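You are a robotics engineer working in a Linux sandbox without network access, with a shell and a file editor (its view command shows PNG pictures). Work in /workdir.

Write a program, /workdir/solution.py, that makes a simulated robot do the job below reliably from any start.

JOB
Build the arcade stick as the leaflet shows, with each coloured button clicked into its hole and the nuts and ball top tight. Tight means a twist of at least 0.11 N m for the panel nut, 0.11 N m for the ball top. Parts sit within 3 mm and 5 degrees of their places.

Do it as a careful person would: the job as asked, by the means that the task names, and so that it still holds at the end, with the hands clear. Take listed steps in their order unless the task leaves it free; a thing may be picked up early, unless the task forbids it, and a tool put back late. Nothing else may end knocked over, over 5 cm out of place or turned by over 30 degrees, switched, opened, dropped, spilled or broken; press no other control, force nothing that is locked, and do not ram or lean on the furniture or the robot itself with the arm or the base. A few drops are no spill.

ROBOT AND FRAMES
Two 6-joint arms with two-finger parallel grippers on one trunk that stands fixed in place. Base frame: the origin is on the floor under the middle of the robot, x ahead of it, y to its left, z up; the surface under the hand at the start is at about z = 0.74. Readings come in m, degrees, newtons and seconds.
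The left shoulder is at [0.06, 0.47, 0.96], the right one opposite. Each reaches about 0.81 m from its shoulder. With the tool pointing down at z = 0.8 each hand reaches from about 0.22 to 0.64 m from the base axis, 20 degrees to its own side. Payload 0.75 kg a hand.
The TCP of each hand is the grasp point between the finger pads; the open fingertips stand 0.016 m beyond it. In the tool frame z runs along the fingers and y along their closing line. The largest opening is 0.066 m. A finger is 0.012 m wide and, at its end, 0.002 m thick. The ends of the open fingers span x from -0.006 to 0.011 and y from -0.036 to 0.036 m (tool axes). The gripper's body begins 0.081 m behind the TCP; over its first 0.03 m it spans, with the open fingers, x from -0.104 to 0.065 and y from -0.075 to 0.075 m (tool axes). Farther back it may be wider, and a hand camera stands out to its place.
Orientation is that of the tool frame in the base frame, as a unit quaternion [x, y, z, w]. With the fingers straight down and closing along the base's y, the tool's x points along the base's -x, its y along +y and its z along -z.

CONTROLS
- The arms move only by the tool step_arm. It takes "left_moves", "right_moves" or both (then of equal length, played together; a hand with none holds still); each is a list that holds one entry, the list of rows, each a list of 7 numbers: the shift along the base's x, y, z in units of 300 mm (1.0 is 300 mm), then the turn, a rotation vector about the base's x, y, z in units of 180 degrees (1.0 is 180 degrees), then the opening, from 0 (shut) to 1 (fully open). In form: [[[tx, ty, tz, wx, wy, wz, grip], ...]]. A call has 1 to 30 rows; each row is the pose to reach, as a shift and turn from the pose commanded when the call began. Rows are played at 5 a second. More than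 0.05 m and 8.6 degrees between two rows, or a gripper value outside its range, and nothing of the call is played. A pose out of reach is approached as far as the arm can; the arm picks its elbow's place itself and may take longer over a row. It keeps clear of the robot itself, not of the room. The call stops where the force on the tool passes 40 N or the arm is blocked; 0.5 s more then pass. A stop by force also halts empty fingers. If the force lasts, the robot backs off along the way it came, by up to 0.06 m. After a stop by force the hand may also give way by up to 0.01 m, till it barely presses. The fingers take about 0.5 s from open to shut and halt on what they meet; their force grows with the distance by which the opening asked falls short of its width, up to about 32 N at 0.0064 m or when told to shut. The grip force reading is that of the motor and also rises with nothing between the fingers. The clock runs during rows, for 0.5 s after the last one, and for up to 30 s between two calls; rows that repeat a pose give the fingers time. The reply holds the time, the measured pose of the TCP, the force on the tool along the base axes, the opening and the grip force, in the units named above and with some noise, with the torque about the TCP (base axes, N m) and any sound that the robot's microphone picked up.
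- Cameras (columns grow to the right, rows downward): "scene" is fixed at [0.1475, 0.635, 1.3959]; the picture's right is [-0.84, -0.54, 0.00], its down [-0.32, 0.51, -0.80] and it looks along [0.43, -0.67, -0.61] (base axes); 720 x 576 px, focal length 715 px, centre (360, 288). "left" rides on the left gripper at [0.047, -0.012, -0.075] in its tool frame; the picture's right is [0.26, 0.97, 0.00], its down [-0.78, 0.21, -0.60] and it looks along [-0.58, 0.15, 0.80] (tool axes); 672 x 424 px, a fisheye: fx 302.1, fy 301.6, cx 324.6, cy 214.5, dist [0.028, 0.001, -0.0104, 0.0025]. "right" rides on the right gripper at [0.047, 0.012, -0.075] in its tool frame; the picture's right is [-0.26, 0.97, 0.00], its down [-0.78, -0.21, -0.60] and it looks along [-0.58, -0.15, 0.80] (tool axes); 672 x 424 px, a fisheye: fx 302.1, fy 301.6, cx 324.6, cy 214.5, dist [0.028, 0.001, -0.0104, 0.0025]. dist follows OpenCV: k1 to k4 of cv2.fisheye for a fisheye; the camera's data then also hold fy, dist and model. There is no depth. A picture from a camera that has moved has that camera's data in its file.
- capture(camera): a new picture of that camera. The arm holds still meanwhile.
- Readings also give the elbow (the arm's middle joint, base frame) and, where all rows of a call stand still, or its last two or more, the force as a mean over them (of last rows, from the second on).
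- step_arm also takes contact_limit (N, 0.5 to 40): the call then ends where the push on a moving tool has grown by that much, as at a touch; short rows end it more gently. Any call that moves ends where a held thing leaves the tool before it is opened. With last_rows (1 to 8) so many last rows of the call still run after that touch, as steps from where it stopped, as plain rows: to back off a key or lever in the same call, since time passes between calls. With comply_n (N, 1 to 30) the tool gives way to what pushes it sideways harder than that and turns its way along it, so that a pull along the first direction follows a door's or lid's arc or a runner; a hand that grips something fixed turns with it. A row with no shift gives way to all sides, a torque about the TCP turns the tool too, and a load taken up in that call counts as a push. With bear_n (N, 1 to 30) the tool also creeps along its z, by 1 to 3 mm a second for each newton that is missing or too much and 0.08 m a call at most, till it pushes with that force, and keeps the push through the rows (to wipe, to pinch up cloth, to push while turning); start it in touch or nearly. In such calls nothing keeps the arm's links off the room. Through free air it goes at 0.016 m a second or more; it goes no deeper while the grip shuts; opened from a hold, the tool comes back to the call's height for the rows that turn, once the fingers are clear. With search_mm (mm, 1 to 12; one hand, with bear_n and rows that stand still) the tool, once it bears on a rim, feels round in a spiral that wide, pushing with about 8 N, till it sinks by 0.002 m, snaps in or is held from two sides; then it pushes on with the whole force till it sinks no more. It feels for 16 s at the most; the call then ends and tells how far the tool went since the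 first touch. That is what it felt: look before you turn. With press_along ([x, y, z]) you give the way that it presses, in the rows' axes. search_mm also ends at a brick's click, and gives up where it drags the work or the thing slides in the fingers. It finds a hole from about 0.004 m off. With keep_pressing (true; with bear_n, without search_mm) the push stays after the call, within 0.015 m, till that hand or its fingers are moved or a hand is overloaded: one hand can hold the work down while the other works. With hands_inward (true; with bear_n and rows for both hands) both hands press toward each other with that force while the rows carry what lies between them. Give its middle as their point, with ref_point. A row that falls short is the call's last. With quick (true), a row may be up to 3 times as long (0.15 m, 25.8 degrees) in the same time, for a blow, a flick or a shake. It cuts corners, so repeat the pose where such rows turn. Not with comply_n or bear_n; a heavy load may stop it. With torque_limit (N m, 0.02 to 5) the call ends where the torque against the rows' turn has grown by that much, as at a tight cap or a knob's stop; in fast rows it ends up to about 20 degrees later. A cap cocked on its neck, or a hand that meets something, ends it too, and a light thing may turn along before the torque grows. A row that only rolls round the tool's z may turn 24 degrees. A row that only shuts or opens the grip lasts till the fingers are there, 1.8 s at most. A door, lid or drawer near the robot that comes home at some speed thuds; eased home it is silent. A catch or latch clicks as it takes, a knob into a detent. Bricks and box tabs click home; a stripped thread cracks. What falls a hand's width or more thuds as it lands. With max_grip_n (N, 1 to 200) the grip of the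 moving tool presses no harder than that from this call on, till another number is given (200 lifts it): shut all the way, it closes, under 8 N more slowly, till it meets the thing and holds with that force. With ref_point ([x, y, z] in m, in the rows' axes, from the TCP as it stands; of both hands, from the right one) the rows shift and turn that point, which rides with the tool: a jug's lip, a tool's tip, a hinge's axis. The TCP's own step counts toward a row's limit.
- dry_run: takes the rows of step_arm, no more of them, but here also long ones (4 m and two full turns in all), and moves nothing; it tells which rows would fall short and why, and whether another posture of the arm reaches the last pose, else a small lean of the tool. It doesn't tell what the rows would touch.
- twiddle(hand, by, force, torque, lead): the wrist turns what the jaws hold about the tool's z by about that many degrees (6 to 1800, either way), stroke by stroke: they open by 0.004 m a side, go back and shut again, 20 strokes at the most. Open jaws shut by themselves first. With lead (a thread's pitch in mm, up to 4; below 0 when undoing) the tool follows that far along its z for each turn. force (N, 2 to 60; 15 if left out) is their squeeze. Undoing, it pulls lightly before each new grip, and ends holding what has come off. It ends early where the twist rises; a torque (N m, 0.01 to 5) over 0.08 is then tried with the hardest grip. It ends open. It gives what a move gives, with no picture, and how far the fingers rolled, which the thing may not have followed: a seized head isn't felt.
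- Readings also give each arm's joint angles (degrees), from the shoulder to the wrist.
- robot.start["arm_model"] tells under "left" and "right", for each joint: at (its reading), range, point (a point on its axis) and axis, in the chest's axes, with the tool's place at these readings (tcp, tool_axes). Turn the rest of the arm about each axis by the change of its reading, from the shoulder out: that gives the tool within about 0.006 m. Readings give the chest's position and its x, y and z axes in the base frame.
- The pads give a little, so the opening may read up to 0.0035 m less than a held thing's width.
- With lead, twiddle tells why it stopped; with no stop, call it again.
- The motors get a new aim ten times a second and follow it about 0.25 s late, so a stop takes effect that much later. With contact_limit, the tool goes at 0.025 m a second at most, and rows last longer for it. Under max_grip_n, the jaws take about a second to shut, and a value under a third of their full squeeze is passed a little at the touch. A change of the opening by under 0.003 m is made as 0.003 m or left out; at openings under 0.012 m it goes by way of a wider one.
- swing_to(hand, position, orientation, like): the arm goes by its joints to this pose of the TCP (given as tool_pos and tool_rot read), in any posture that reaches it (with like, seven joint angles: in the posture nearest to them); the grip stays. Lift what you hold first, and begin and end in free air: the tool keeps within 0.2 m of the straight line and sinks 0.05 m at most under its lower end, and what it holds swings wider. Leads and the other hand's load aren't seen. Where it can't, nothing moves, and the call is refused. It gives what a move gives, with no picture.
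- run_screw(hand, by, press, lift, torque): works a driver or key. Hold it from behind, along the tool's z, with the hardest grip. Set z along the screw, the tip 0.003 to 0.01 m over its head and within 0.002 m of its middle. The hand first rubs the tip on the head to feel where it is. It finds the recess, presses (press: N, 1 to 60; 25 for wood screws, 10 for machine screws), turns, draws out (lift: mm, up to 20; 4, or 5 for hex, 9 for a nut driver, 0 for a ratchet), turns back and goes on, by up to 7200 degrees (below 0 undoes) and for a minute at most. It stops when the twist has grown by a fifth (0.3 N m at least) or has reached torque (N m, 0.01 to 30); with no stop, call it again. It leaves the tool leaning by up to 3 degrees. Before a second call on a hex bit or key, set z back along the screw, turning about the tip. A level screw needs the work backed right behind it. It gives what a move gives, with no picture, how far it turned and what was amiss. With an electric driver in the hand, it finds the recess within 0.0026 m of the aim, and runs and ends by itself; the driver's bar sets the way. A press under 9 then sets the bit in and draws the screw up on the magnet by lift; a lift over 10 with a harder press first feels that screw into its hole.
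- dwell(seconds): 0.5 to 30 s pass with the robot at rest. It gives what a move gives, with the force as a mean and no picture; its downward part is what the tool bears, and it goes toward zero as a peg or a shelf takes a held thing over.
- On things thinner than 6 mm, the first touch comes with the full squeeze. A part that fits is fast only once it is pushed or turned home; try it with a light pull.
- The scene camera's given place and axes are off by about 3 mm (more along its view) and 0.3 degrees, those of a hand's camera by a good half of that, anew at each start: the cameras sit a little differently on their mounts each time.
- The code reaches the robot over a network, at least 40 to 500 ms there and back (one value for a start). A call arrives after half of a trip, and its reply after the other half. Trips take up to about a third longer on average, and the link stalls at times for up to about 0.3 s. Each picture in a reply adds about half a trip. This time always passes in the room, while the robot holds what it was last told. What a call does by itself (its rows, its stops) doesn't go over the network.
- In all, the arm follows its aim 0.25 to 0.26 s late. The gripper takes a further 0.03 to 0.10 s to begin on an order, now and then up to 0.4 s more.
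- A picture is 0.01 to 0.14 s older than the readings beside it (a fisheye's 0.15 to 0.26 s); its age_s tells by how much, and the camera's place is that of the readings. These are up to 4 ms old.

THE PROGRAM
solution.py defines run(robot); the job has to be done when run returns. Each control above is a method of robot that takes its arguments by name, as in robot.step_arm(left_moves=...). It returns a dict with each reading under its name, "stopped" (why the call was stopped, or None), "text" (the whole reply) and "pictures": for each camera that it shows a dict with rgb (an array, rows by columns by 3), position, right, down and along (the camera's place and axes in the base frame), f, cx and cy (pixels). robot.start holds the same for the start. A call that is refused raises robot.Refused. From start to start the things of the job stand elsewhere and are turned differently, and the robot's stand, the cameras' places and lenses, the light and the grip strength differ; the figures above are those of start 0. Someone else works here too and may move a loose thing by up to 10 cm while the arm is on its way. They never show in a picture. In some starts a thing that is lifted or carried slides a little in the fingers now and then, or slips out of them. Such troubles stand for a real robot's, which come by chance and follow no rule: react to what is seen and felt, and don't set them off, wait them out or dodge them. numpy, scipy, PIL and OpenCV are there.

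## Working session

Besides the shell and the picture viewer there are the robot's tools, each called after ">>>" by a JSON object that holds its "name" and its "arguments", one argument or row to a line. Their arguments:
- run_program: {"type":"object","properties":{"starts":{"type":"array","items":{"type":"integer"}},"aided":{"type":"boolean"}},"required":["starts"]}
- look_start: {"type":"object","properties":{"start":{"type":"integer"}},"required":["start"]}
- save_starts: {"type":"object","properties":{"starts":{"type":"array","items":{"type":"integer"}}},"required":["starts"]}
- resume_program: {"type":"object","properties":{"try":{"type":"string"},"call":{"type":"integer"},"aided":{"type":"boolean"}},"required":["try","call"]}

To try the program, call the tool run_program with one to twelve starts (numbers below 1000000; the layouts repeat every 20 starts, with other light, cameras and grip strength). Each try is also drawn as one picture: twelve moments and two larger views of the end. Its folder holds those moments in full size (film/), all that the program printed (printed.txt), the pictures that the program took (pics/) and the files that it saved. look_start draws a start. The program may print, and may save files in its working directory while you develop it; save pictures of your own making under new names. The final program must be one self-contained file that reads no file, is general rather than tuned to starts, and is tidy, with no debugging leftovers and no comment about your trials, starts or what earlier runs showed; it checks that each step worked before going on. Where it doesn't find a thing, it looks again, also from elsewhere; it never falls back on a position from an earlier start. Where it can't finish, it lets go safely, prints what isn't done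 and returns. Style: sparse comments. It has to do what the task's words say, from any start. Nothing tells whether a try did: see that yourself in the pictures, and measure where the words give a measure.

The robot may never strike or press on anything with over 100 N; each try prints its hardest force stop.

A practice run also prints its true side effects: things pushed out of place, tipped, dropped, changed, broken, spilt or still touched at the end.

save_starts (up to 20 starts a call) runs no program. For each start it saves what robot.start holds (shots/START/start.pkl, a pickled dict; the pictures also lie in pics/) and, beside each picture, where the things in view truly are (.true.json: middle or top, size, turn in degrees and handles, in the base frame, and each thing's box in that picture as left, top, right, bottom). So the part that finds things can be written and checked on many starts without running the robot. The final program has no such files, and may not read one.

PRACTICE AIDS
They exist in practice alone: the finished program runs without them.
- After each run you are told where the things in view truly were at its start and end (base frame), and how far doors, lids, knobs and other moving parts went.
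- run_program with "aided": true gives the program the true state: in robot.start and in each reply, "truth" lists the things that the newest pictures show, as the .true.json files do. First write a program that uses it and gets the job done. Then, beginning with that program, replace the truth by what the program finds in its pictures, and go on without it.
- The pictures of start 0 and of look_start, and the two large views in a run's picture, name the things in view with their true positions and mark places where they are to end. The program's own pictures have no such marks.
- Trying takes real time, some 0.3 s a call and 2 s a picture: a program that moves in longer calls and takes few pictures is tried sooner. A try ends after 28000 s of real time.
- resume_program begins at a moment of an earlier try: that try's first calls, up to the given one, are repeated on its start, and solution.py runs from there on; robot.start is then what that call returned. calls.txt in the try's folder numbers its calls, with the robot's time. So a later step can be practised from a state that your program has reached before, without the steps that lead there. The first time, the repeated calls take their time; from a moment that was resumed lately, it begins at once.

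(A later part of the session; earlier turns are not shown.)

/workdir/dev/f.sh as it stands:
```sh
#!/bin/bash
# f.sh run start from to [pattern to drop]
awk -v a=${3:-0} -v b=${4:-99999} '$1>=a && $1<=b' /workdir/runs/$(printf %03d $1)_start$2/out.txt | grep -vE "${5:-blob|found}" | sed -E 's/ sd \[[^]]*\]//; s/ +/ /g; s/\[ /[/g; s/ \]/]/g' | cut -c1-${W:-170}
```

>>> {"name": "run_program", "arguments": {
  "starts": [0,3,4,7,9,13,17,12],
  "aided": true
}}

```text
start 0: the program crashed; ended at 714 s after 306 calls; force stops 0; side effects: fs encoder is still touched; picture: runs/037_start0/film.png
truly, at the start (base frame, m): encoder board middle [0.45, 0.08, 0.766], turned -90.0 degrees; joystick unit middle [0.371, -0.024, 0.789], turned 121.0 degrees; top panel middle [0.565, 0.228, 0.765], turned 0.0 degrees; shaft sleeve middle [0.662, -0.243, 0.768], turned -132.0 degrees; dust washer middle [0.433, -0.175, 0.761], turned -90.0 degrees; panel nut middle [0.444, -0.274, 0.756], turned 51.0 degrees; panel nut middle [0.499, -0.39, 0.746], turned -75.0 degrees; panel nut middle [0.505, -0.195, 0.756], turned 139.0 degrees; panel nut middle [0.494, -0.296, 0.756], turned 81.0 degrees; blue arcade button middle [0.663, -0.3, 0.765], turned -90.0 degrees; red arcade button middle [0.559, -0.246, 0.765], turned -90.0 degrees; yellow arcade button middle [0.427, -0.321, 0.765], turned 91.0 degrees; white arcade button middle [0.559, -0.192, 0.765], turned -56.0 degrees; white arcade button middle [0.452, -0.394, 0.755], turned -95.0 degrees; yellow arcade button middle [0.611, -0.192, 0.765], turned -90.0 degrees; blue arcade button middle [0.672, -0.377, 0.755], turned -144.0 degrees
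truly, at the end (base frame, m): encoder board middle [0.45, 0.079, 0.793], turned -91.0 degrees; joystick unit middle [0.603, 0.059, 0.801], turned 90.0 degrees; top panel middle [0.565, 0.228, 0.765], turned 0.0 degrees; shaft sleeve middle [0.662, -0.243, 0.768], turned -132.0 degrees; dust washer middle [0.433, -0.175, 0.761], turned -90.0 degrees; panel nut middle [0.444, -0.274, 0.756], turned 51.0 degrees; panel nut middle [0.499, -0.39, 0.746], turned -75.0 degrees; panel nut middle [0.505, -0.195, 0.756], turned 139.0 degrees; panel nut middle [0.494, -0.296, 0.756], turned 81.0 degrees; blue arcade button middle [0.663, -0.3, 0.765], turned -90.0 degrees; red arcade button middle [0.559, -0.246, 0.765], turned -90.0 degrees; yellow arcade button middle [0.427, -0.321, 0.765], turned 91.0 degrees; white arcade button middle [0.559, -0.192, 0.765], turned -56.0 degrees; white arcade button middle [0.452, -0.394, 0.755], turned -95.0 degrees; yellow arcade button middle [0.611, -0.192, 0.765], turned -90.0 degrees; blue arcade button middle [0.672, -0.377, 0.755], turned -144.0 degrees
the board cannot be set down the way it is held
Traceback (most recent call last):
  File "solution.py", line 1916, in build
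    self.fill(slot)
    ~~~~~~~~~^^^^^^
  File "solution.py", line 1871, in fill
    if (slot.part or not self.insert(slot)) and not self.examine(slot, high):
                         ~~~~~~~~~~~^^^^^^
  File "solution.py", line 1857, in insert
    goal = self.seat(arm, self.goal(slot))
  File "solution.py", line 1734, in seat
    goal = shifted(self.spun(arm, shifted(goal, lift * EZ)), -lift * EZ)
                   ~~~~~~~~~^^^^^^^^^^^^^^^^^^^^^^^^^^^^^^^
  File "solution.py", line 1633, in spun
    raise Trouble(f'the {arm.held.name} cannot be set down the way it is held')
<run_path>.Trouble: the board cannot be set down the way it is held

During handling of the above exception, another exception occurred:

Traceback (most recent call last):
  File "solution.py", line 2019, in run
    c.build(); c.park(c.arms)
    ~~~~~~~^^
  File "solution.py", line 1920, in build
    self.recover()
    ~~~~~~~~~~~~^^
  File "solution.py", line 1903, in recover
    self.free_hand(arm)
    ~~~~~~~~~~~~~~^^^^^
  File "solution.py", line 1888, in free_hand
    turns = [rot(EZ * heading(part.pose[:3, 0]))] * (part.tilt < 20 * DEG) + [rot(EZ * a * DEG) @ part.pose[:3, :3] for a in (0, 60, -60)]
            ~~~~~~~~~~~~~~~~~~~~~~~~~~~~~~~~~~~~~~^~~~~~~~~~~~~~~~~~~~~~~~
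TypeError: can't multiply sequence by non-int of type 'numpy.bool'

start 3: the program crashed; ended at 652 s after 314 calls; force stops 0; side effects: none; picture: runs/037_start3/film.png
truly, at the start (base frame, m): encoder board middle [0.35, 0.08, 0.766], turned -90.0 degrees; joystick unit middle [0.269, -0.03, 0.789], turned -161.0 degrees; top panel middle [0.465, 0.228, 0.765], turned 0.0 degrees; shaft sleeve middle [0.363, -0.111, 0.768], turned 145.0 degrees; dust washer middle [0.333, -0.175, 0.761], turned -90.0 degrees; panel nut middle [0.426, -0.212, 0.756], turned -175.0 degrees; panel nut middle [0.397, -0.209, 0.756], turned -90.0 degrees; panel nut middle [0.341, -0.3, 0.756], turned -22.0 degrees; panel nut middle [0.383, -0.307, 0.756], turned -33.0 degrees; blue arcade button middle [0.487, -0.36, 0.755], turned 76.0 degrees; red arcade button middle [0.346, -0.371, 0.755], turned 8.0 degrees; yellow arcade button middle [0.511, -0.246, 0.765], turned -90.0 degrees; white arcade button middle [0.563, -0.246, 0.765], turned -90.0 degrees; white arcade button middle [0.332, -0.232, 0.765], turned -49.0 degrees; yellow arcade button middle [0.511, -0.192, 0.765], turned -90.0 degrees; blue arcade button middle [0.386, -0.254, 0.765], turned 4.0 degrees
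truly, at the end (base frame, m): joystick unit middle [0.502, 0.06, 0.801], turned -90.0 degrees; top panel middle [0.501, -0.011, 0.801], turned -90.0 degrees; shaft sleeve middle [0.363, -0.111, 0.768], turned 145.0 degrees; dust washer middle [0.333, -0.175, 0.761], turned -90.0 degrees; panel nut middle [0.436, -0.114, 0.815], turned -129.0 degrees; panel nut middle [0.397, -0.209, 0.756], turned -90.0 degrees; panel nut middle [0.341, -0.3, 0.756], turned -22.0 degrees; panel nut middle [0.383, -0.307, 0.756], turned -33.0 degrees; blue arcade button middle [0.487, -0.36, 0.755], turned 76.0 degrees; yellow arcade button middle [0.511, -0.246, 0.765], turned -90.0 degrees; white arcade button middle [0.563, -0.246, 0.765], turned -90.0 degrees; white arcade button middle [0.332, -0.232, 0.765], turned -49.0 degrees; yellow arcade button middle [0.511, -0.192, 0.765], turned -90.0 degrees; blue arcade button middle [0.386, -0.254, 0.765], turned 4.0 degrees; red arcade button middle [0.511, -0.3, 0.765], turned -90.0 degrees; ball top middle [0.541, -0.379, 0.756], turned -175.0 degrees
the right hand did not get through: stopped in row 4 (right hand): the held thing left the tool; the commanded pose is now the measured one
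Traceback (most recent call last):
  File "solution.py", line 1916, in build
    self.fill(slot)
    ~~~~~~~~~^^^^^^
  File "solution.py", line 1871, in fill
    if (slot.part or not self.insert(slot)) and not self.examine(slot, high):
                         ~~~~~~~~~~~^^^^^^
  File "solution.py", line 1857, in insert
    goal = self.seat(arm, self.goal(slot))
  File "solution.py", line 1756, in seat
    if self.start_thread(arm, goal):
       ~~~~~~~~~~~~~~~~~^^^^^^^^^^^
  File "solution.py", line 1779, in start_thread
    if not arm.pull():
           ~~~~~~~~^^
  File "solution.py", line 754, in pull
    self.move(shifted(start, height * EZ), 0.02, free=False)
    ~~~~~~~~~^^^^^^^^^^^^^^^^^^^^^^^^^^^^^^^^^^^^^^^^^^^^^^^
  File "solution.py", line 769, in move
    self.follow(self.line(T, speed), **options)
    ~~~~~~~~~~~^^^^^^^^^^^^^^^^^^^^^^^^^^^^^^^^
  File "solution.py", line 706, in follow
    self.send(aims + aims[-1:] * 2 + [self.drive(path[-1], 0)] * rest, width, **options)
    ~~~~~~~~~^^^^^^^^^^^^^^^^^^^^^^^^^^^^^^^^^^^^^^^^^^^^^^^^^^^^^^^^^^^^^^^^^^^^^^^^^^^
  File "solution.py", line 688, in send
    raise Trouble(f"the {self.name} hand did not get through: {reply['stopped'] or 'out of reach'}")
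<run_path>.Trouble: the right hand did not get through: stopped in row 4 (right hand): the held thing left the tool; the commanded pose is now the measured one

During handling of the above exception, another exception occurred:

Traceback (most recent call last):
  File "solution.py", line 2019, in run
    c.build(); c.park(c.arms)
    ~~~~~~~^^
  File "solution.py", line 1920, in build
    self.recover()
    ~~~~~~~~~~~~^^
  File "solution.py", line 1903, in recover
    self.free_hand(arm)
    ~~~~~~~~~~~~~~^^^^^
  File "solution.py", line 1888, in free_hand
    turns = [rot(EZ * heading(part.pose[:3, 0]))] * (part.tilt < 20 * DEG) + [rot(EZ * a * DEG) @ part.pose[:3, :3] for a in (0, 60, -60)]
            ~~~~~~~~~~~~~~~~~~~~~~~~~~~~~~~~~~~~~~^~~~~~~~~~~~~~~~~~~~~~~~
TypeError: can't multiply sequence by non-int of type 'numpy.bool'

start 4: the program crashed; ended at 601 s after 262 calls; force stops 0; side effects: fs panel is still touched; picture: runs/037_start4/film.png
truly, at the start (base frame, m): encoder board middle [0.4, 0.08, 0.766], turned -90.0 degrees; joystick unit middle [0.311, 0.085, 0.788], turned 103.0 degrees; top panel middle [0.515, 0.228, 0.765], turned 0.0 degrees; shaft sleeve middle [0.408, -0.115, 0.768], turned -48.0 degrees; dust washer middle [0.383, -0.175, 0.761], turned -90.0 degrees; panel nut middle [0.457, -0.158, 0.756], turned -86.0 degrees; panel nut middle [0.447, -0.209, 0.756], turned -90.0 degrees; panel nut middle [0.39, -0.309, 0.756], turned -171.0 degrees; panel nut middle [0.447, -0.315, 0.756], turned -90.0 degrees; blue arcade button middle [0.62, -0.396, 0.755], turned -33.0 degrees; red arcade button middle [0.509, -0.246, 0.765], turned -90.0 degrees; yellow arcade button middle [0.531, -0.376, 0.755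], turned 159.0 degrees; white arcade button middle [0.563, -0.376, 0.755], turned -67.0 degrees; white arcade button middle [0.445, -0.27, 0.765], turned -157.0 degrees; yellow arcade button middle [0.561, -0.192, 0.765], turned -90.0 degrees; blue arcade button middle [0.613, -0.192, 0.765], turned -90.0 degrees
truly, at the end (base frame, m): encoder board middle [0.502, -0.04, 0.77], turned -90.0 degrees; joystick unit middle [0.553, 0.059, 0.801], turned -90.0 degrees; top panel middle [0.515, 0.229, 0.785], turned 0.0 degrees; shaft sleeve middle [0.408, -0.115, 0.768], turned -48.0 degrees; dust washer middle [0.383, -0.175, 0.761], turned -90.0 degrees; panel nut middle [0.457, -0.158, 0.756], turned -86.0 degrees; panel nut middle [0.447, -0.209, 0.756], turned -90.0 degrees; panel nut middle [0.39, -0.309, 0.756], turned -171.0 degrees; panel nut middle [0.447, -0.315, 0.756], turned -90.0 degrees; blue arcade button middle [0.62, -0.396, 0.755], turned -33.0 degrees; red arcade button middle [0.509, -0.246, 0.765], turned -90.0 degrees; yellow arcade button middle [0.531, -0.376, 0.755], turned 159.0 degrees; white arcade button middle [0.563, -0.376, 0.755], turned -67.0 degrees; white arcade button middle [0.445, -0.27, 0.765], turned -157.0 degrees; yellow arcade button middle [0.561, -0.192, 0.765], turned -90.0 degrees; blue arcade button middle [0.613, -0.192, 0.765], turned -90.0 degrees
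the panel cannot be set down the way it is held
Traceback (most recent call last):
  File "solution.py", line 1916, in build
    self.fill(slot)
    ~~~~~~~~~^^^^^^
  File "solution.py", line 1871, in fill
    if (slot.part or not self.insert(slot)) and not self.examine(slot, high):
                         ~~~~~~~~~~~^^^^^^
  File "solution.py", line 1857, in insert
    goal = self.seat(arm, self.goal(slot))
  File "solution.py", line 1734, in seat
    goal = shifted(self.spun(arm, shifted(goal, lift * EZ)), -lift * EZ)
                   ~~~~~~~~~^^^^^^^^^^^^^^^^^^^^^^^^^^^^^^^
  File "solution.py", line 1633, in spun
    raise Trouble(f'the {arm.held.name} cannot be set down the way it is held')
<run_path>.Trouble: the panel cannot be set down the way it is held

During handling of the above exception, another exception occurred:

Traceback (most recent call last):
  File "solution.py", line 2019, in run
    c.build(); c.park(c.arms)
    ~~~~~~~^^
  File "solution.py", line 1920, in build
    self.recover()
    ~~~~~~~~~~~~^^
  File "solution.py", line 1903, in recover
    self.free_hand(arm)
    ~~~~~~~~~~~~~~^^^^^
  File "solution.py", line 1888, in free_hand
    turns = [rot(EZ * heading(part.pose[:3, 0]))] * (part.tilt < 20 * DEG) + [rot(EZ * a * DEG) @ part.pose[:3, :3] for a in (0, 60, -60)]
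            ~~~~~~~~~~~~~~~~~~~~~~~~~~~~~~~~~~~~~~^~~~~~~~~~~~~~~~~~~~~~~~
TypeError: can't multiply sequence by non-int of type 'numpy.bool'

start 7: the program ran to its end; ended at 3484 s after 1355 calls; force stops 0; side effects: none; picture: runs/037_start7/film.png
truly, at the start (base frame, m): encoder board middle [0.3, 0.08, 0.766], turned -90.0 degrees; joystick unit middle [0.259, -0.077, 0.794], turned -45.0 degrees; top panel middle [0.415, 0.228, 0.765], turned 0.0 degrees; shaft sleeve middle [0.38, -0.149, 0.768], turned 173.0 degrees; dust washer middle [0.283, -0.175, 0.761], turned -90.0 degrees; panel nut middle [0.347, -0.156, 0.756], turned -90.0 degrees; panel nut middle [0.498, -0.347, 0.752], turned 23.0 degrees; panel nut middle [0.333, -0.106, 0.756], turned -118.0 degrees; panel nut middle [0.316, -0.31, 0.756], turned -53.0 degrees; blue arcade button middle [0.377, -0.353, 0.757], turned -4.0 degrees; red arcade button middle [0.409, -0.246, 0.765], turned -90.0 degrees; yellow arcade button middle [0.461, -0.246, 0.765], turned -90.0 degrees; white arcade button middle [0.513, -0.246, 0.765], turned -90.0 degrees; white arcade button middle [0.409, -0.192, 0.765], turned -90.0 degrees; yellow arcade button middle [0.461, -0.192, 0.765], turned -90.0 degrees; blue arcade button middle [0.315, -0.24, 0.765], turned -125.0 degrees
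truly, at the end (base frame, m): top panel middle [0.448, -0.013, 0.801], turned -89.0 degrees; shaft sleeve middle [0.449, 0.058, 0.82], turned 119.0 degrees; dust washer middle [0.45, 0.057, 0.804], turned -166.0 degrees; panel nut middle [0.514, -0.115, 0.809], turned -93.0 degrees; panel nut middle [0.51, 0.093, 0.809], turned -173.0 degrees; panel nut middle [0.386, -0.117, 0.809], turned -84.0 degrees; panel nut middle [0.382, 0.091, 0.809], turned -98.0 degrees; blue arcade button middle [0.443, -0.069, 0.795], turned 21.0 degrees; red arcade button middle [0.48, -0.032, 0.795], turned -26.0 degrees; yellow arcade button middle [0.442, -0.033, 0.795], turned -63.0 degrees; white arcade button middle [0.43, 0.001, 0.795], turned -84.0 degrees; white arcade button middle [0.475, -0.104, 0.795], turned -90.0 degrees; yellow arcade button middle [0.481, -0.068, 0.795], turned -86.0 degrees; blue arcade button middle [0.468, 0.002, 0.795], turned 176.0 degrees; red arcade button middle [0.437, -0.105, 0.795], turned -5.0 degrees; ball top middle [0.449, 0.058, 0.855], turned -101.0 degrees

start 9: the program crashed; ended at 417 s after 208 calls; force stops 0; side effects: fs panel is still touched; picture: runs/037_start9/film.png
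truly, at the start (base frame, m): encoder board middle [0.35, 0.03, 0.766], turned -90.0 degrees; joystick unit middle [0.336, -0.108, 0.794], turned -15.0 degrees; top panel middle [0.465, 0.178, 0.765], turned 0.0 degrees; shaft sleeve middle [0.567, -0.209, 0.768], turned -28.0 degrees; dust washer middle [0.333, -0.225, 0.761], turned -90.0 degrees; panel nut middle [0.398, -0.254, 0.756], turned 179.0 degrees; panel nut middle [0.558, -0.432, 0.746], turned 36.0 degrees; panel nut middle [0.445, -0.428, 0.746], turned -45.0 degrees; panel nut middle [0.397, -0.365, 0.756], turned -90.0 degrees; blue arcade button middle [0.563, -0.35, 0.765], turned -90.0 degrees; red arcade button middle [0.459, -0.296, 0.765], turned -90.0 degrees; yellow arcade button middle [0.511, -0.296, 0.765], turned -90.0 degrees; white arcade button middle [0.563, -0.296, 0.765], turned -90.0 degrees; white arcade button middle [0.406, -0.3, 0.765], turned 92.0 degrees; yellow arcade button middle [0.361, -0.425, 0.755], turned 8.0 degrees; blue arcade button middle [0.503, -0.425, 0.755], turned -137.0 degrees
truly, at the end (base frame, m): encoder board middle [0.452, -0.09, 0.77], turned -90.0 degrees; joystick unit middle [0.503, 0.01, 0.801], turned -90.0 degrees; top panel middle [0.465, 0.18, 0.785], turned -1.0 degrees; shaft sleeve middle [0.567, -0.209, 0.768], turned -28.0 degrees; dust washer middle [0.333, -0.225, 0.761], turned -90.0 degrees; panel nut middle [0.398, -0.254, 0.756], turned 179.0 degrees; panel nut middle [0.558, -0.432, 0.746], turned 36.0 degrees; panel nut middle [0.445, -0.428, 0.746], turned -45.0 degrees; panel nut middle [0.397, -0.365, 0.756], turned -90.0 degrees; blue arcade button middle [0.563, -0.35, 0.765], turned -90.0 degrees; red arcade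 button middle [0.459, -0.296, 0.765], turned -90.0 degrees; yellow arcade button middle [0.511, -0.296, 0.765], turned -90.0 degrees; white arcade button middle [0.563, -0.296, 0.765], turned -90.0 degrees; white arcade button middle [0.406, -0.3, 0.765], turned 92.0 degrees; yellow arcade button middle [0.361, -0.425, 0.755], turned 8.0 degrees; blue arcade button middle [0.503, -0.425, 0.755], turned -137.0 degrees
the panel cannot be set down the way it is held
Traceback (most recent call last):
  File "solution.py", line 1916, in build
    self.fill(slot)
    ~~~~~~~~~^^^^^^
  File "solution.py", line 1871, in fill
    if (slot.part or not self.insert(slot)) and not self.examine(slot, high):
                         ~~~~~~~~~~~^^^^^^
  File "solution.py", line 1857, in insert
    goal = self.seat(arm, self.goal(slot))
  File "solution.py", line 1734, in seat
    goal = shifted(self.spun(arm, shifted(goal, lift * EZ)), -lift * EZ)
                   ~~~~~~~~~^^^^^^^^^^^^^^^^^^^^^^^^^^^^^^^
  File "solution.py", line 1633, in spun
    raise Trouble(f'the {arm.held.name} cannot be set down the way it is held')
<run_path>.Trouble: the panel cannot be set down the way it is held

During handling of the above exception, another exception occurred:

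Traceback (most recent call last):
  File "solution.py", line 2019, in run
    c.build(); c.park(c.arms)
    ~~~~~~~^^
  File "solution.py", line 1920, in build
    self.recover()
    ~~~~~~~~~~~~^^
  File "solution.py", line 1903, in recover
    self.free_hand(arm)
    ~~~~~~~~~~~~~~^^^^^
  File "solution.py", line 1888, in free_hand
    turns = [rot(EZ * heading(part.pose[:3, 0]))] * (part.tilt < 20 * DEG) + [rot(EZ * a * DEG) @ part.pose[:3, :3] for a in (0, 60, -60)]
            ~~~~~~~~~~~~~~~~~~~~~~~~~~~~~~~~~~~~~~^~~~~~~~~~~~~~~~~~~~~~~~
TypeError: can't multiply sequence by non-int of type 'numpy.bool'

start 13: the program crashed; ended at 614 s after 247 calls; force stops 0; side effects: fs panel is still touched; picture: runs/037_start13/film.png
truly, at the start (base frame, m): encoder board middle [0.4, 0.08, 0.766], turned -90.0 degrees; joystick unit middle [0.315, -0.005, 0.784], turned 3.0 degrees; top panel middle [0.515, 0.228, 0.765], turned 0.0 degrees; shaft sleeve middle [0.499, -0.149, 0.768], turned -143.0 degrees; dust washer middle [0.383, -0.175, 0.761], turned -90.0 degrees; panel nut middle [0.428, -0.109, 0.756], turned 63.0 degrees; panel nut middle [0.457, -0.235, 0.756], turned 89.0 degrees; panel nut middle [0.617, -0.385, 0.746], turned 133.0 degrees; panel nut middle [0.417, -0.309, 0.756], turned -135.0 degrees; blue arcade button middle [0.613, -0.3, 0.765], turned -90.0 degrees; red arcade button middle [0.473, -0.361, 0.755], turned 165.0 degrees; yellow arcade button middle [0.532, -0.382, 0.755], turned -50.0 degrees; white arcade button middle [0.444, -0.161, 0.765], turned 94.0 degrees; white arcade button middle [0.509, -0.192, 0.765], turned -90.0 degrees; yellow arcade button middle [0.561, -0.192, 0.765], turned -90.0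 degrees; blue arcade button middle [0.613, -0.192, 0.765], turned -90.0 degrees
truly, at the end (base frame, m): encoder board middle [0.502, -0.04, 0.77], turned -90.0 degrees; joystick unit middle [0.552, 0.059, 0.801], turned 90.0 degrees; top panel middle [0.515, 0.228, 0.785], turned 0.0 degrees; shaft sleeve middle [0.499, -0.149, 0.768], turned -143.0 degrees; dust washer middle [0.383, -0.175, 0.761], turned -90.0 degrees; panel nut middle [0.428, -0.109, 0.756], turned 63.0 degrees; panel nut middle [0.457, -0.235, 0.756], turned 89.0 degrees; panel nut middle [0.617, -0.385, 0.746], turned 133.0 degrees; panel nut middle [0.417, -0.309, 0.756], turned -135.0 degrees; blue arcade button middle [0.613, -0.3, 0.765], turned -90.0 degrees; red arcade button middle [0.473, -0.361, 0.755], turned 165.0 degrees; yellow arcade button middle [0.532, -0.382, 0.755], turned -50.0 degrees; white arcade button middle [0.444, -0.161, 0.765], turned 94.0 degrees; white arcade button middle [0.509, -0.192, 0.765], turned -90.0 degrees; yellow arcade button middle [0.561, -0.192, 0.765], turned -90.0 degrees; blue arcade button middle [0.613, -0.192, 0.765], turned -90.0 degrees
the panel cannot be set down the way it is held
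Traceback (most recent call last):
  File "solution.py", line 1916, in build
    self.fill(slot)
    ~~~~~~~~~^^^^^^
  File "solution.py", line 1871, in fill
    if (slot.part or not self.insert(slot)) and not self.examine(slot, high):
                         ~~~~~~~~~~~^^^^^^
  File "solution.py", line 1857, in insert
    goal = self.seat(arm, self.goal(slot))
  File "solution.py", line 1734, in seat
    goal = shifted(self.spun(arm, shifted(goal, lift * EZ)), -lift * EZ)
                   ~~~~~~~~~^^^^^^^^^^^^^^^^^^^^^^^^^^^^^^^
  File "solution.py", line 1633, in spun
    raise Trouble(f'the {arm.held.name} cannot be set down the way it is held')
<run_path>.Trouble: the panel cannot be set down the way it is held

During handling of the above exception, another exception occurred:

Traceback (most recent call last):
  File "solution.py", line 2019, in run
    c.build(); c.park(c.arms)
    ~~~~~~~^^
  File "solution.py", line 1920, in build
    self.recover()
    ~~~~~~~~~~~~^^
  File "solution.py", line 1903, in recover
    self.free_hand(arm)
    ~~~~~~~~~~~~~~^^^^^
  File "solution.py", line 1888, in free_hand
    turns = [rot(EZ * heading(part.pose[:3, 0]))] * (part.tilt < 20 * DEG) + [rot(EZ * a * DEG) @ part.pose[:3, :3] for a in (0, 60, -60)]
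            ~~~~~~~~~~~~~~~~~~~~~~~~~~~~~~~~~~~~~~^~~~~~~~~~~~~~~~~~~~~~~~
TypeError: can't multiply sequence by non-int of type 'numpy.bool'

start 17: the program crashed; ended at 1427 s after 518 calls; force stops 0; side effects: none; picture: runs/037_start17/film.png
truly, at the start (base frame, m): encoder board middle [0.35, 0.08, 0.766], turned -90.0 degrees; joystick unit middle [0.224, -0.04, 0.762], turned -94.0 degrees; top panel middle [0.465, 0.228, 0.765], turned 0.0 degrees; shaft sleeve middle [0.328, -0.126, 0.768], turned 160.0 degrees; dust washer middle [0.333, -0.175, 0.761], turned -90.0 degrees; panel nut middle [0.354, -0.382, 0.746], turned -22.0 degrees; panel nut middle [0.405, -0.197, 0.756], turned -7.0 degrees; panel nut middle [0.41, -0.28, 0.756], turned -21.0 degrees; panel nut middle [0.35, -0.236, 0.756], turned -8.0 degrees; blue arcade button middle [0.563, -0.3, 0.765], turned -90.0 degrees; red arcade button middle [0.459, -0.246, 0.765], turned -90.0 degrees; yellow arcade button middle [0.483, -0.36, 0.755], turned -16.0 degrees; white arcade button middle [0.422, -0.373, 0.755], turned -103.0 degrees; white arcade button middle [0.459, -0.192, 0.765], turned -90.0 degrees; yellow arcade button middle [0.379, -0.116, 0.765], turned 20.0 degrees; blue arcade button middle [0.542, -0.374, 0.755], turned 43.0 degrees
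truly, at the end (base frame, m): encoder board middle [0.451, -0.04, 0.77], turned -91.0 degrees; joystick unit middle [0.503, 0.059, 0.801], turned 89.0 degrees; top panel middle [0.499, -0.011, 0.801], turned -91.0 degrees; shaft sleeve middle [0.329, -0.125, 0.768], turned 160.0 degrees; dust washer middle [0.334, -0.174, 0.761], turned -90.0 degrees; panel nut middle [0.433, -0.114, 0.809], turned 3.0 degrees; panel nut middle [0.561, -0.116, 0.815], turned -61.0 degrees; panel nut middle [0.351, -0.235, 0.756], turned -8.0 degrees; red arcade button middle [0.46, -0.245, 0.765], turned -90.0 degrees; yellow arcade button middle [0.483, -0.36, 0.755], turned -16.0 degrees; white arcade button middle [0.422, -0.373, 0.755], turned -103.0 degrees; white arcade button middle [0.46, -0.191, 0.765], turned -90.0 degrees; yellow arcade button middle [0.38, -0.115, 0.765], turned 20.0 degrees; blue arcade button middle [0.542, -0.374, 0.755], turned 43.0 degrees; red arcade button middle [0.512, -0.299, 0.765], turned -90.0 degrees; ball top middle [0.336, -0.306, 0.766], turned 11.0 degrees
the right hand did not get through: stopped in row 4 (right hand): the held thing left the tool; the commanded pose is now the measured one
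Traceback (most recent call last):
  File "solution.py", line 1916, in build
    self.fill(slot)
    ~~~~~~~~~^^^^^^
  File "solution.py", line 1871, in fill
    if (slot.part or not self.insert(slot)) and not self.examine(slot, high):
                         ~~~~~~~~~~~^^^^^^
  File "solution.py", line 1857, in insert
    goal = self.seat(arm, self.goal(slot))
  File "solution.py", line 1746, in seat
    arm.settle(shifted(aim @ inv(arm.grasp), hover * EZ), within, apply(arm.grasp, points), 8)
    ~~~~~~~~~~^^^^^^^^^^^^^^^^^^^^^^^^^^^^^^^^^^^^^^^^^^^^^^^^^^^^^^^^^^^^^^^^^^^^^^^^^^^^^^^^
  File "solution.py", line 724, in settle
    self.send([back, back] + [shifted(aim, lead * s) for s in (1, 0.6, 0.25, 0, 0)])
    ~~~~~~~~~^^^^^^^^^^^^^^^^^^^^^^^^^^^^^^^^^^^^^^^^^^^^^^^^^^^^^^^^^^^^^^^^^^^^^^^
  File "solution.py", line 688, in send
    raise Trouble(f"the {self.name} hand did not get through: {reply['stopped'] or 'out of reach'}")
<run_path>.Trouble: the right hand did not get through: stopped in row 4 (right hand): the held thing left the tool; the commanded pose is now the measured one

During handling of the above exception, another exception occurred:

Traceback (most recent call last):
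  File "solution.py", line 2019, in run
    c.build(); c.park(c.arms)
    ~~~~~~~^^
  File "solution.py", line 1920, in build
    self.recover()
    ~~~~~~~~~~~~^^
  File "solution.py", line 1903, in recover
    self.free_hand(arm)
    ~~~~~~~~~~~~~~^^^^^
  File "solution.py", line 1888, in free_hand
    turns = [rot(EZ * heading(part.pose[:3, 0]))] * (part.tilt < 20 * DEG) + [rot(EZ * a * DEG) @ part.pose[:3, :3] for a in (0, 60, -60)]
            ~~~~~~~~~~~~~~~~~~~~~~~~~~~~~~~~~~~~~~^~~~~~~~~~~~~~~~~~~~~~~~
TypeError: can't multiply sequence by non-int of type 'numpy.bool'

start 12: the program ran to its end; ended at 3579 s after 1272 calls; force stops 0; side effects: none; picture: runs/037_start12/film.png
truly, at the start (base frame, m): encoder board middle [0.3, 0.03, 0.766], turned -90.0 degrees; joystick unit middle [0.226, -0.082, 0.79], turned 117.0 degrees; top panel middle [0.415, 0.178, 0.765], turned 0.0 degrees; shaft sleeve middle [0.322, -0.218, 0.768], turned -76.0 degrees; dust washer middle [0.283, -0.225, 0.761], turned -90.0 degrees; panel nut middle [0.3, -0.291, 0.756], turned -107.0 degrees; panel nut middle [0.421, -0.435, 0.746], turned -129.0 degrees; panel nut middle [0.364, -0.308, 0.756], turned -63.0 degrees; panel nut middle [0.34, -0.17, 0.756], turned 87.0 degrees; blue arcade button middle [0.513, -0.35, 0.765], turned -90.0 degrees; red arcade button middle [0.334, -0.421, 0.755], turned -41.0 degrees; yellow arcade button middle [0.288, -0.346, 0.765], turned -136.0 degrees; white arcade button middle [0.513, -0.296, 0.765], turned -90.0 degrees; white arcade button middle [0.409, -0.242, 0.765], turned -90.0 degrees; yellow arcade button middle [0.511, -0.209, 0.765], turned 81.0 degrees; blue arcade button middle [0.411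, -0.384, 0.765], turned 16.0 degrees
truly, at the end (base frame, m): top panel middle [0.445, -0.057, 0.801], turned -88.0 degrees; shaft sleeve middle [0.444, 0.012, 0.82], turned -142.0 degrees; dust washer middle [0.444, 0.013, 0.804], turned -172.0 degrees; panel nut middle [0.376, 0.044, 0.809], turned -17.0 degrees; panel nut middle [0.504, 0.049, 0.809], turned 2.0 degrees; panel nut middle [0.512, -0.159, 0.809], turned -15.0 degrees; panel nut middle [0.384, -0.164, 0.809], turned 118.0 degrees; blue arcade button middle [0.464, -0.042, 0.795], turned -33.0 degrees; red arcade button middle [0.436, -0.15, 0.795], turned -10.0 degrees; yellow arcade button middle [0.44, -0.077, 0.795], turned -104.0 degrees; white arcade button middle [0.426, -0.044, 0.795], turned -103.0 degrees; white arcade button middle [0.474, -0.148, 0.795], turned -83.0 degrees; yellow arcade button middle [0.479, -0.112, 0.795], turned 62.0 degrees; blue arcade button middle [0.441, -0.113, 0.795], turned 48.0 degrees; red arcade button middle [0.478, -0.076, 0.795], turned -43.0 degrees; ball top middle [0.444, 0.012, 0.855], turned 97.0 degrees
the left hand did not get through: stopped in row 23 (left hand): the held thing left the tool; the commanded pose is now the measured one
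```

View /workdir/runs/037_start12/film.png

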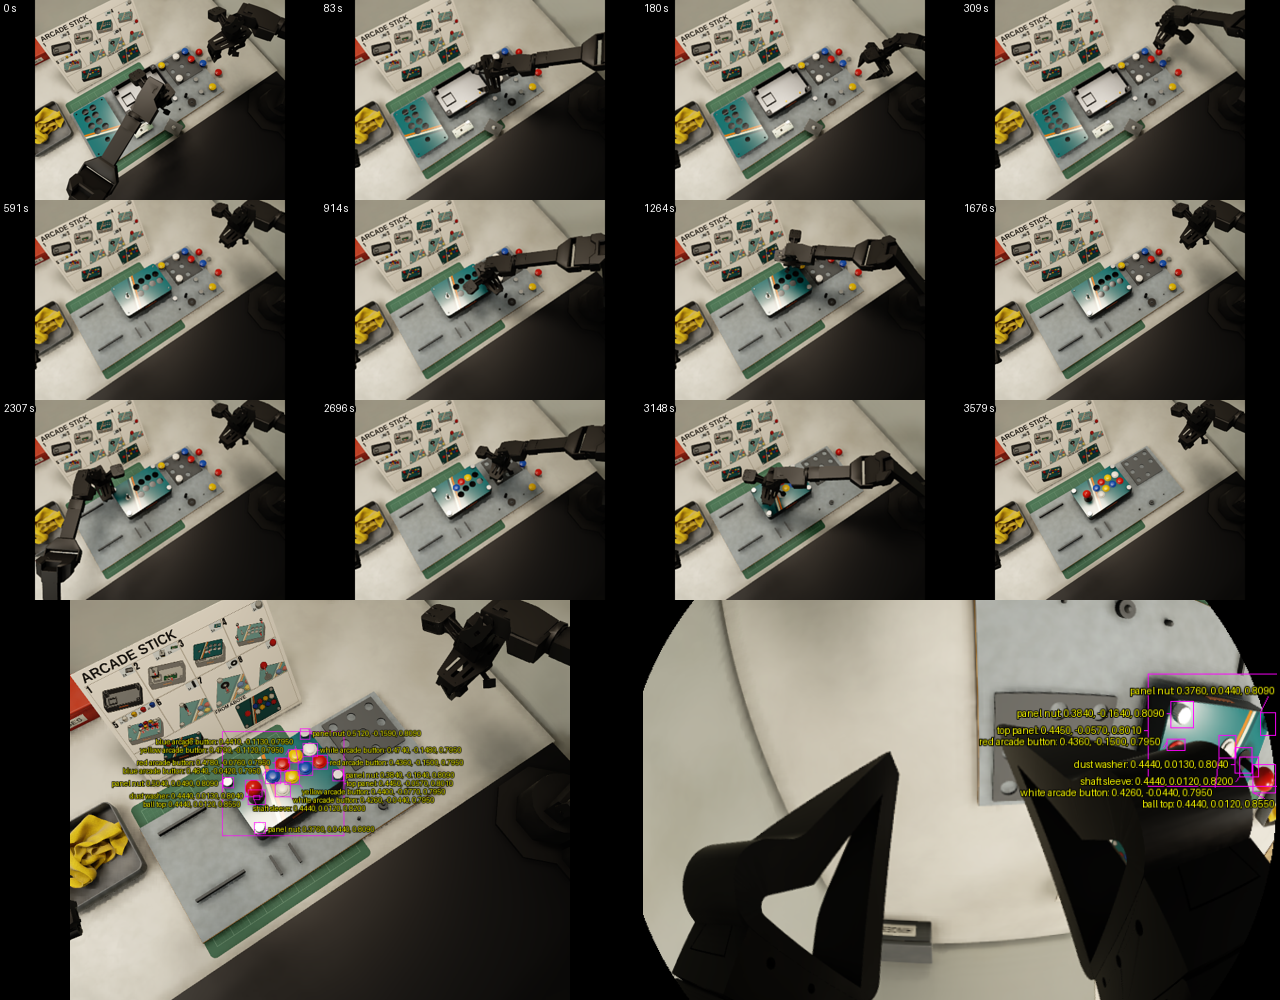

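```bash
cd /workdir/dev; W=150 ./f.sh 37 3 290 400 "blob|found|settle"; echo; W=150 ./f.sh 37 17 490 600 "blob|found|settle"
```

```text
291 look right [-62.89 -101.04 834.93] innov [0.27 0.21 -0.23 -0.01 0.01 0.02] n 271 sh 0.70 
291 refit nut [-0.1 -0.19 0.31 -0.64 -0.02 0.01] n 37 sh 0.88 -> [-63.83 -103.77 814.18]
291 seat 0 off 0.29 [0.17 0.23 11.18 -0.58 0.01 -0.01]
292 sink [-62.5 -100.6 831.56] lag -0.8 [0.8 0.3 1.7]
293 sink [-62.97 -100.4 830.67] lag 0.9 [-0.2 -0.3 7.4]
294 sink [-62.77 -100.33 830.37] lag 3.0 [-0.5 -0.8 9.3]
294 rests [0.18 0.88 6.68 -0.44 -0.1 -0.02]
295 turned 7 [-0.2 0.57 -0.01 0.09 -0.16 0.26] [0.6 -0.5 -2.8]
296 pull [-0.15 -0.16 1.42] [4.2 3.6 -5.8]
297 pull [-0.91 -0.47 3.41] [4. 3.2 0.2]
298 blocked [-0.85 -0.84 11.87 -0.27 0.39 -0.21]
301 look right [-63.06 -101.49 834.36] innov [-0.32 0.17 -0.23 0.02 -0.06 -0.01] n 265 sh 0.70 
301 refit nut [-0.14 0.16 -2.74 -2.02 0.69 0.01] n 35 sh 0.87 -> [-64.61 -104.3 810.91]
301 seat 1 off 0.68 [-0.6 -0.3 7.91 -2.2 0.55 -0.17]
309 seat 1 off 1.02 [1.02 -0.1 12.89 0.23 -0.19 0.1]
310 seat 1 off 0.44 [0.44 -0.06 12.18 0.18 -0.26 0.02]
311 sink [-63.33 -101.84 836.64] lag 0.4 [-0.9 -0.8 4.3]
312 sink [-63.24 -101.84 836.54] lag 2.8 [-2.3 -1. 5.5]
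312 rests [-0.24 0.26 10. 0.12 -0.09 0.05]
313 turned 7 [-0.45 0.37 0.17 0.05 -0.13 -0.06] [-1.4 -3. -3.5]
314 >> step_arm stopped in row 4 (right hand): the held thing left the tool; the commanded pose is now the measured one []
314 TROUBLE the right hand did not get through: stopped in row 4 (right hand): the held thing left the tool; the commanded pose is now the measured on

493 seat 1 off 1.09 [-0.88 -0.65 8.17 -0.24 0.39 0.02]
501 seat 1 off 1.41 [1.2 0.73 8.74 0.21 -0.06 -0.13]
502 sink [65.61 -103.23 833.65] lag 2.5 [-1. -0.1 7.1]
502 rests [1.33 0.76 8.74 0.27 -0.09 -0.16]
503 turned 7 [0.5 -0.11 0.51 0.17 0.05 0.03] [1.1 -0.1 -4.3]
504 pull [-2.68 -1.47 0.22] [-4.8 -3.7 -9.8]
505 pull [-1.53 -0.19 3.65] [-0.9 -0.2 -9.3]
506 blocked [-2.72 -1.24 11.03 -0.77 1.03 0.05]
515 look right [63.67 -102.99 838.35] innov [1.61 1.26 -0.16 0.14 -0.09 0.73] n 318 sh 0.82 
515 refit nut [-1.47 -2.65 -6.04 -1.33 0.82 -0.01] n 43 sh 0.83 -> [62.66 -105.21 810.36]
515 seat 2 off 1.59 [-1.34 -1.21 7.36 -0.97 0.64 0.23]
518 >> step_arm stopped in row 4 (right hand): the held thing left the tool; the commanded pose is now the measured one []
518 TROUBLE the right hand did not get through: stopped in row 4 (right hand): the held thing left the tool; the commanded pose is now the measured on
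```

```bash
cd /workdir/dev; for s in 3 7 12 17; do echo == $s; W=110 ./f.sh 37 $s 0 9999 "XXX" | grep -E "rests|turned|pull|SLOT (nut|ball)" | grep -B2 -A2 -E "turned" | grep -vE "^--" | cut -c1-80; done
```

```text
== 3
269 SLOT nut [-64. -104.] clock 565.0 real 460 cpu 80 mem 406
294 rests [0.18 0.88 6.68 -0.44 -0.1 -0.02]
295 turned 7 [-0.2 0.57 -0.01 0.09 -0.16 0.26] [0.6 -0.5 -2.8]
296 pull [-0.15 -0.16 1.42] [4.2 3.6 -5.8]
297 pull [-0.91 -0.47 3.41] [4. 3.2 0.2]
312 rests [-0.24 0.26 10. 0.12 -0.09 0.05]
313 turned 7 [-0.45 0.37 0.17 0.05 -0.13 -0.06] [-1.4 -3. -3.5]
== 7
265 SLOT nut [-64. -104.] clock 584.0 real 454 cpu 70 mem 384
292 rests [0.54 -0.12 7.28 -0.01 -0.42 0.13]
293 turned 7 [-0.26 0.16 -0.11 -0.03 -0.18 0.08] [-1.6 -0.2 -4.8]
294 pull [-0.82 0.52 0.27] [4.7 6.1 -10.2]
295 pull [-1.93 0.56 1.01] [2.6 3.4 -11.2]
379 SLOT nut [64. -104.] clock 1002.7 real 807 cpu 76 mem 384
399 rests [-0.38 -0.55 7.03 -0.17 -0.24 0.5]
400 turned 7 [-1.36 -0.31 -0.35 -0.22 0.13 0.1] [0.7 0.2 -1.1]
401 pull [-1.29 -0.75 0.12] [0.8 2.7 -3.8]
402 pull [-2.86 -1.6 0.61] [1.6 1.7 -9.5]
486 SLOT nut [-64. 104.] clock 1363.3 real 1158 cpu 82 mem 384
509 rests [0.01 1.01 7.06 0.28 -0.05 0.43]
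510 turned 7 [0.61 -0.56 -0.31 0.32 0.05 0.06] [2.2 2.6 -4.]
511 pull [-1.64 -0.69 -0.09] [1.5 4.2 -4.2]
512 pull [-3.42 -1.65 0.] [3.4 6.1 -1.2]
586 SLOT nut [64. 104.] clock 1721.8 real 1508 cpu 88 mem 384
636 rests [0.38 1.2 6.97 -0.18 -1.57 -0.03]
637 turned 7 [-0.45 1.33 0.14 0.19 0.08 -0.23] [3.2 -2.1 1.2]
638 pull [-0.71 0.53 0.] [1.9 -1.8 -5.4]
639 pull [-3.37 1.92 0.3] [2.5 -3.1 -7.6]
1231 SLOT ball [2. 70.] clock 3071.2 real 2312 cpu 128 mem 384
1276 rests [0.38 0.44 7.02 0.28 0.06 0.15]
1277 turned 7 [-1.03 -0.71 0.08 0.03 0.29 -0.19] [-0.5 -1.2 0.1]
1278 pull [-0.51 -1.16 0.13] [-1.2 -1.1 -1.6]
1279 pull [-0.82 -1.77 0.57] [5.2 6.2 -4.5]
== 12
275 SLOT nut [-64. -104.] clock 581.8 real 424 cpu 53 mem 385
308 rests [-0.22 -0.39 6.12 0.09 0.04 -0.02]
309 turned 7 [-0.14 -0.12 0.18 0.19 -0.04 0.1] [-1.6 -2. -2.7]
310 pull [-0.26 -0.42 1.09] [3.6 3.5 -7.9]
311 pull [-0.71 -0.7 2.69] [3.1 1.6 -8.7]
387 SLOT nut [64. -104.] clock 975.3 real 733 cpu 58 mem 385
407 rests [-0.46 -0.3 6.81 -0.33 -0.23 0.07]
408 turned 7 [-0.59 -0.22 -0.16 -0.26 -0.19 -0.02] [0. -0.2 0.9]
409 pull [-1.39 -0.74 0.15] [1.3 0.1 -4.1]
410 pull [-3.52 -1.54 0.44] [1.4 1.6 -8.6]
490 SLOT nut [-64. 104.] clock 1330.7 real 1033 cpu 64 mem 385
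516 rests [-0.24 -0.43 6.39 -0.22 -0.36 0.33]
517 turned 7 [-0.51 -0.8 0. -0.1 0.22 0.15] [-3.6 -4.9 -1.5]
518 pull [-1.62 -1.16 -0.03] [0.6 2.5 -6.5]
519 pull [-3.13 -2.27 1.5] [-1.7 -2.1 -8.7]
674 SLOT nut [64. 104.] clock 2059.1 real 1660 cpu 75 mem 385
701 rests [0.18 -0.07 6.69 -0.03 0.06 0.]
702 turned 7 [0.08 -0.48 0.14 0.07 0.03 -0.28] [2.5 2. -3.3]
703 pull [-1.39 -0.39 1.31] [3.1 6.5 -0.7]
704 pull [-1.56 -0.58 1.47] [4.7 6.4 -3.9]
1164 SLOT ball [2. 70.] clock 3160.9 real 2288 cpu 102 mem 385
1209 rests [-0.07 0.65 6.15 0.14 -0.16 0.07]
1210 turned 7 [-0.08 0.95 -0.27 0.14 0.04 0.13] [0.7 -0.2 -2.3]
1211 pull [-0.46 -0.79 2.27] [3.9 4.5 -6.4]
1212 pull [-3.25 -1.08 2.5] [0.3 0.6 -10.]
== 17
344 SLOT nut [-64. -104.] clock 836.5 real 542 cpu 72 mem 407
367 rests [0.26 -0.23 6.27 -0.47 0.74 0.08]
368 turned 7 [-0.07 -0.11 0.23 0.03 -0.16 0.26] [3. 3.5 3.2]
369 pull [-0.27 -0.2 0.98] [3.9 3.5 -6.4]
370 pull [-0.58 -0.37 1.42] [5. 4. -9.6]
454 SLOT nut [64. -104.] clock 1278.4 real 907 cpu 78 mem 407
472 rests [0.08 0.32 6.45 -0.27 0.03 0.26]
473 turned 7 [-0.13 -0.29 0.22 -0.26 0.24 -0.17] [-0.6 0.2 -1.2]
474 pull [-1.48 -0.65 1.87] [-1.7 -1.7 -8.7]
475 pull [-1.76 0.12 5.07] [-3.3 -4.1 -8.7]
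502 rests [1.33 0.76 8.74 0.27 -0.09 -0.16]
503 turned 7 [0.5 -0.11 0.51 0.17 0.05 0.03] [1.1 -0.1 -4.3]
504 pull [-2.68 -1.47 0.22] [-4.8 -3.7 -9.8]
505 pull [-1.53 -0.19 3.65] [-0.9 -0.2 -9.3]
```

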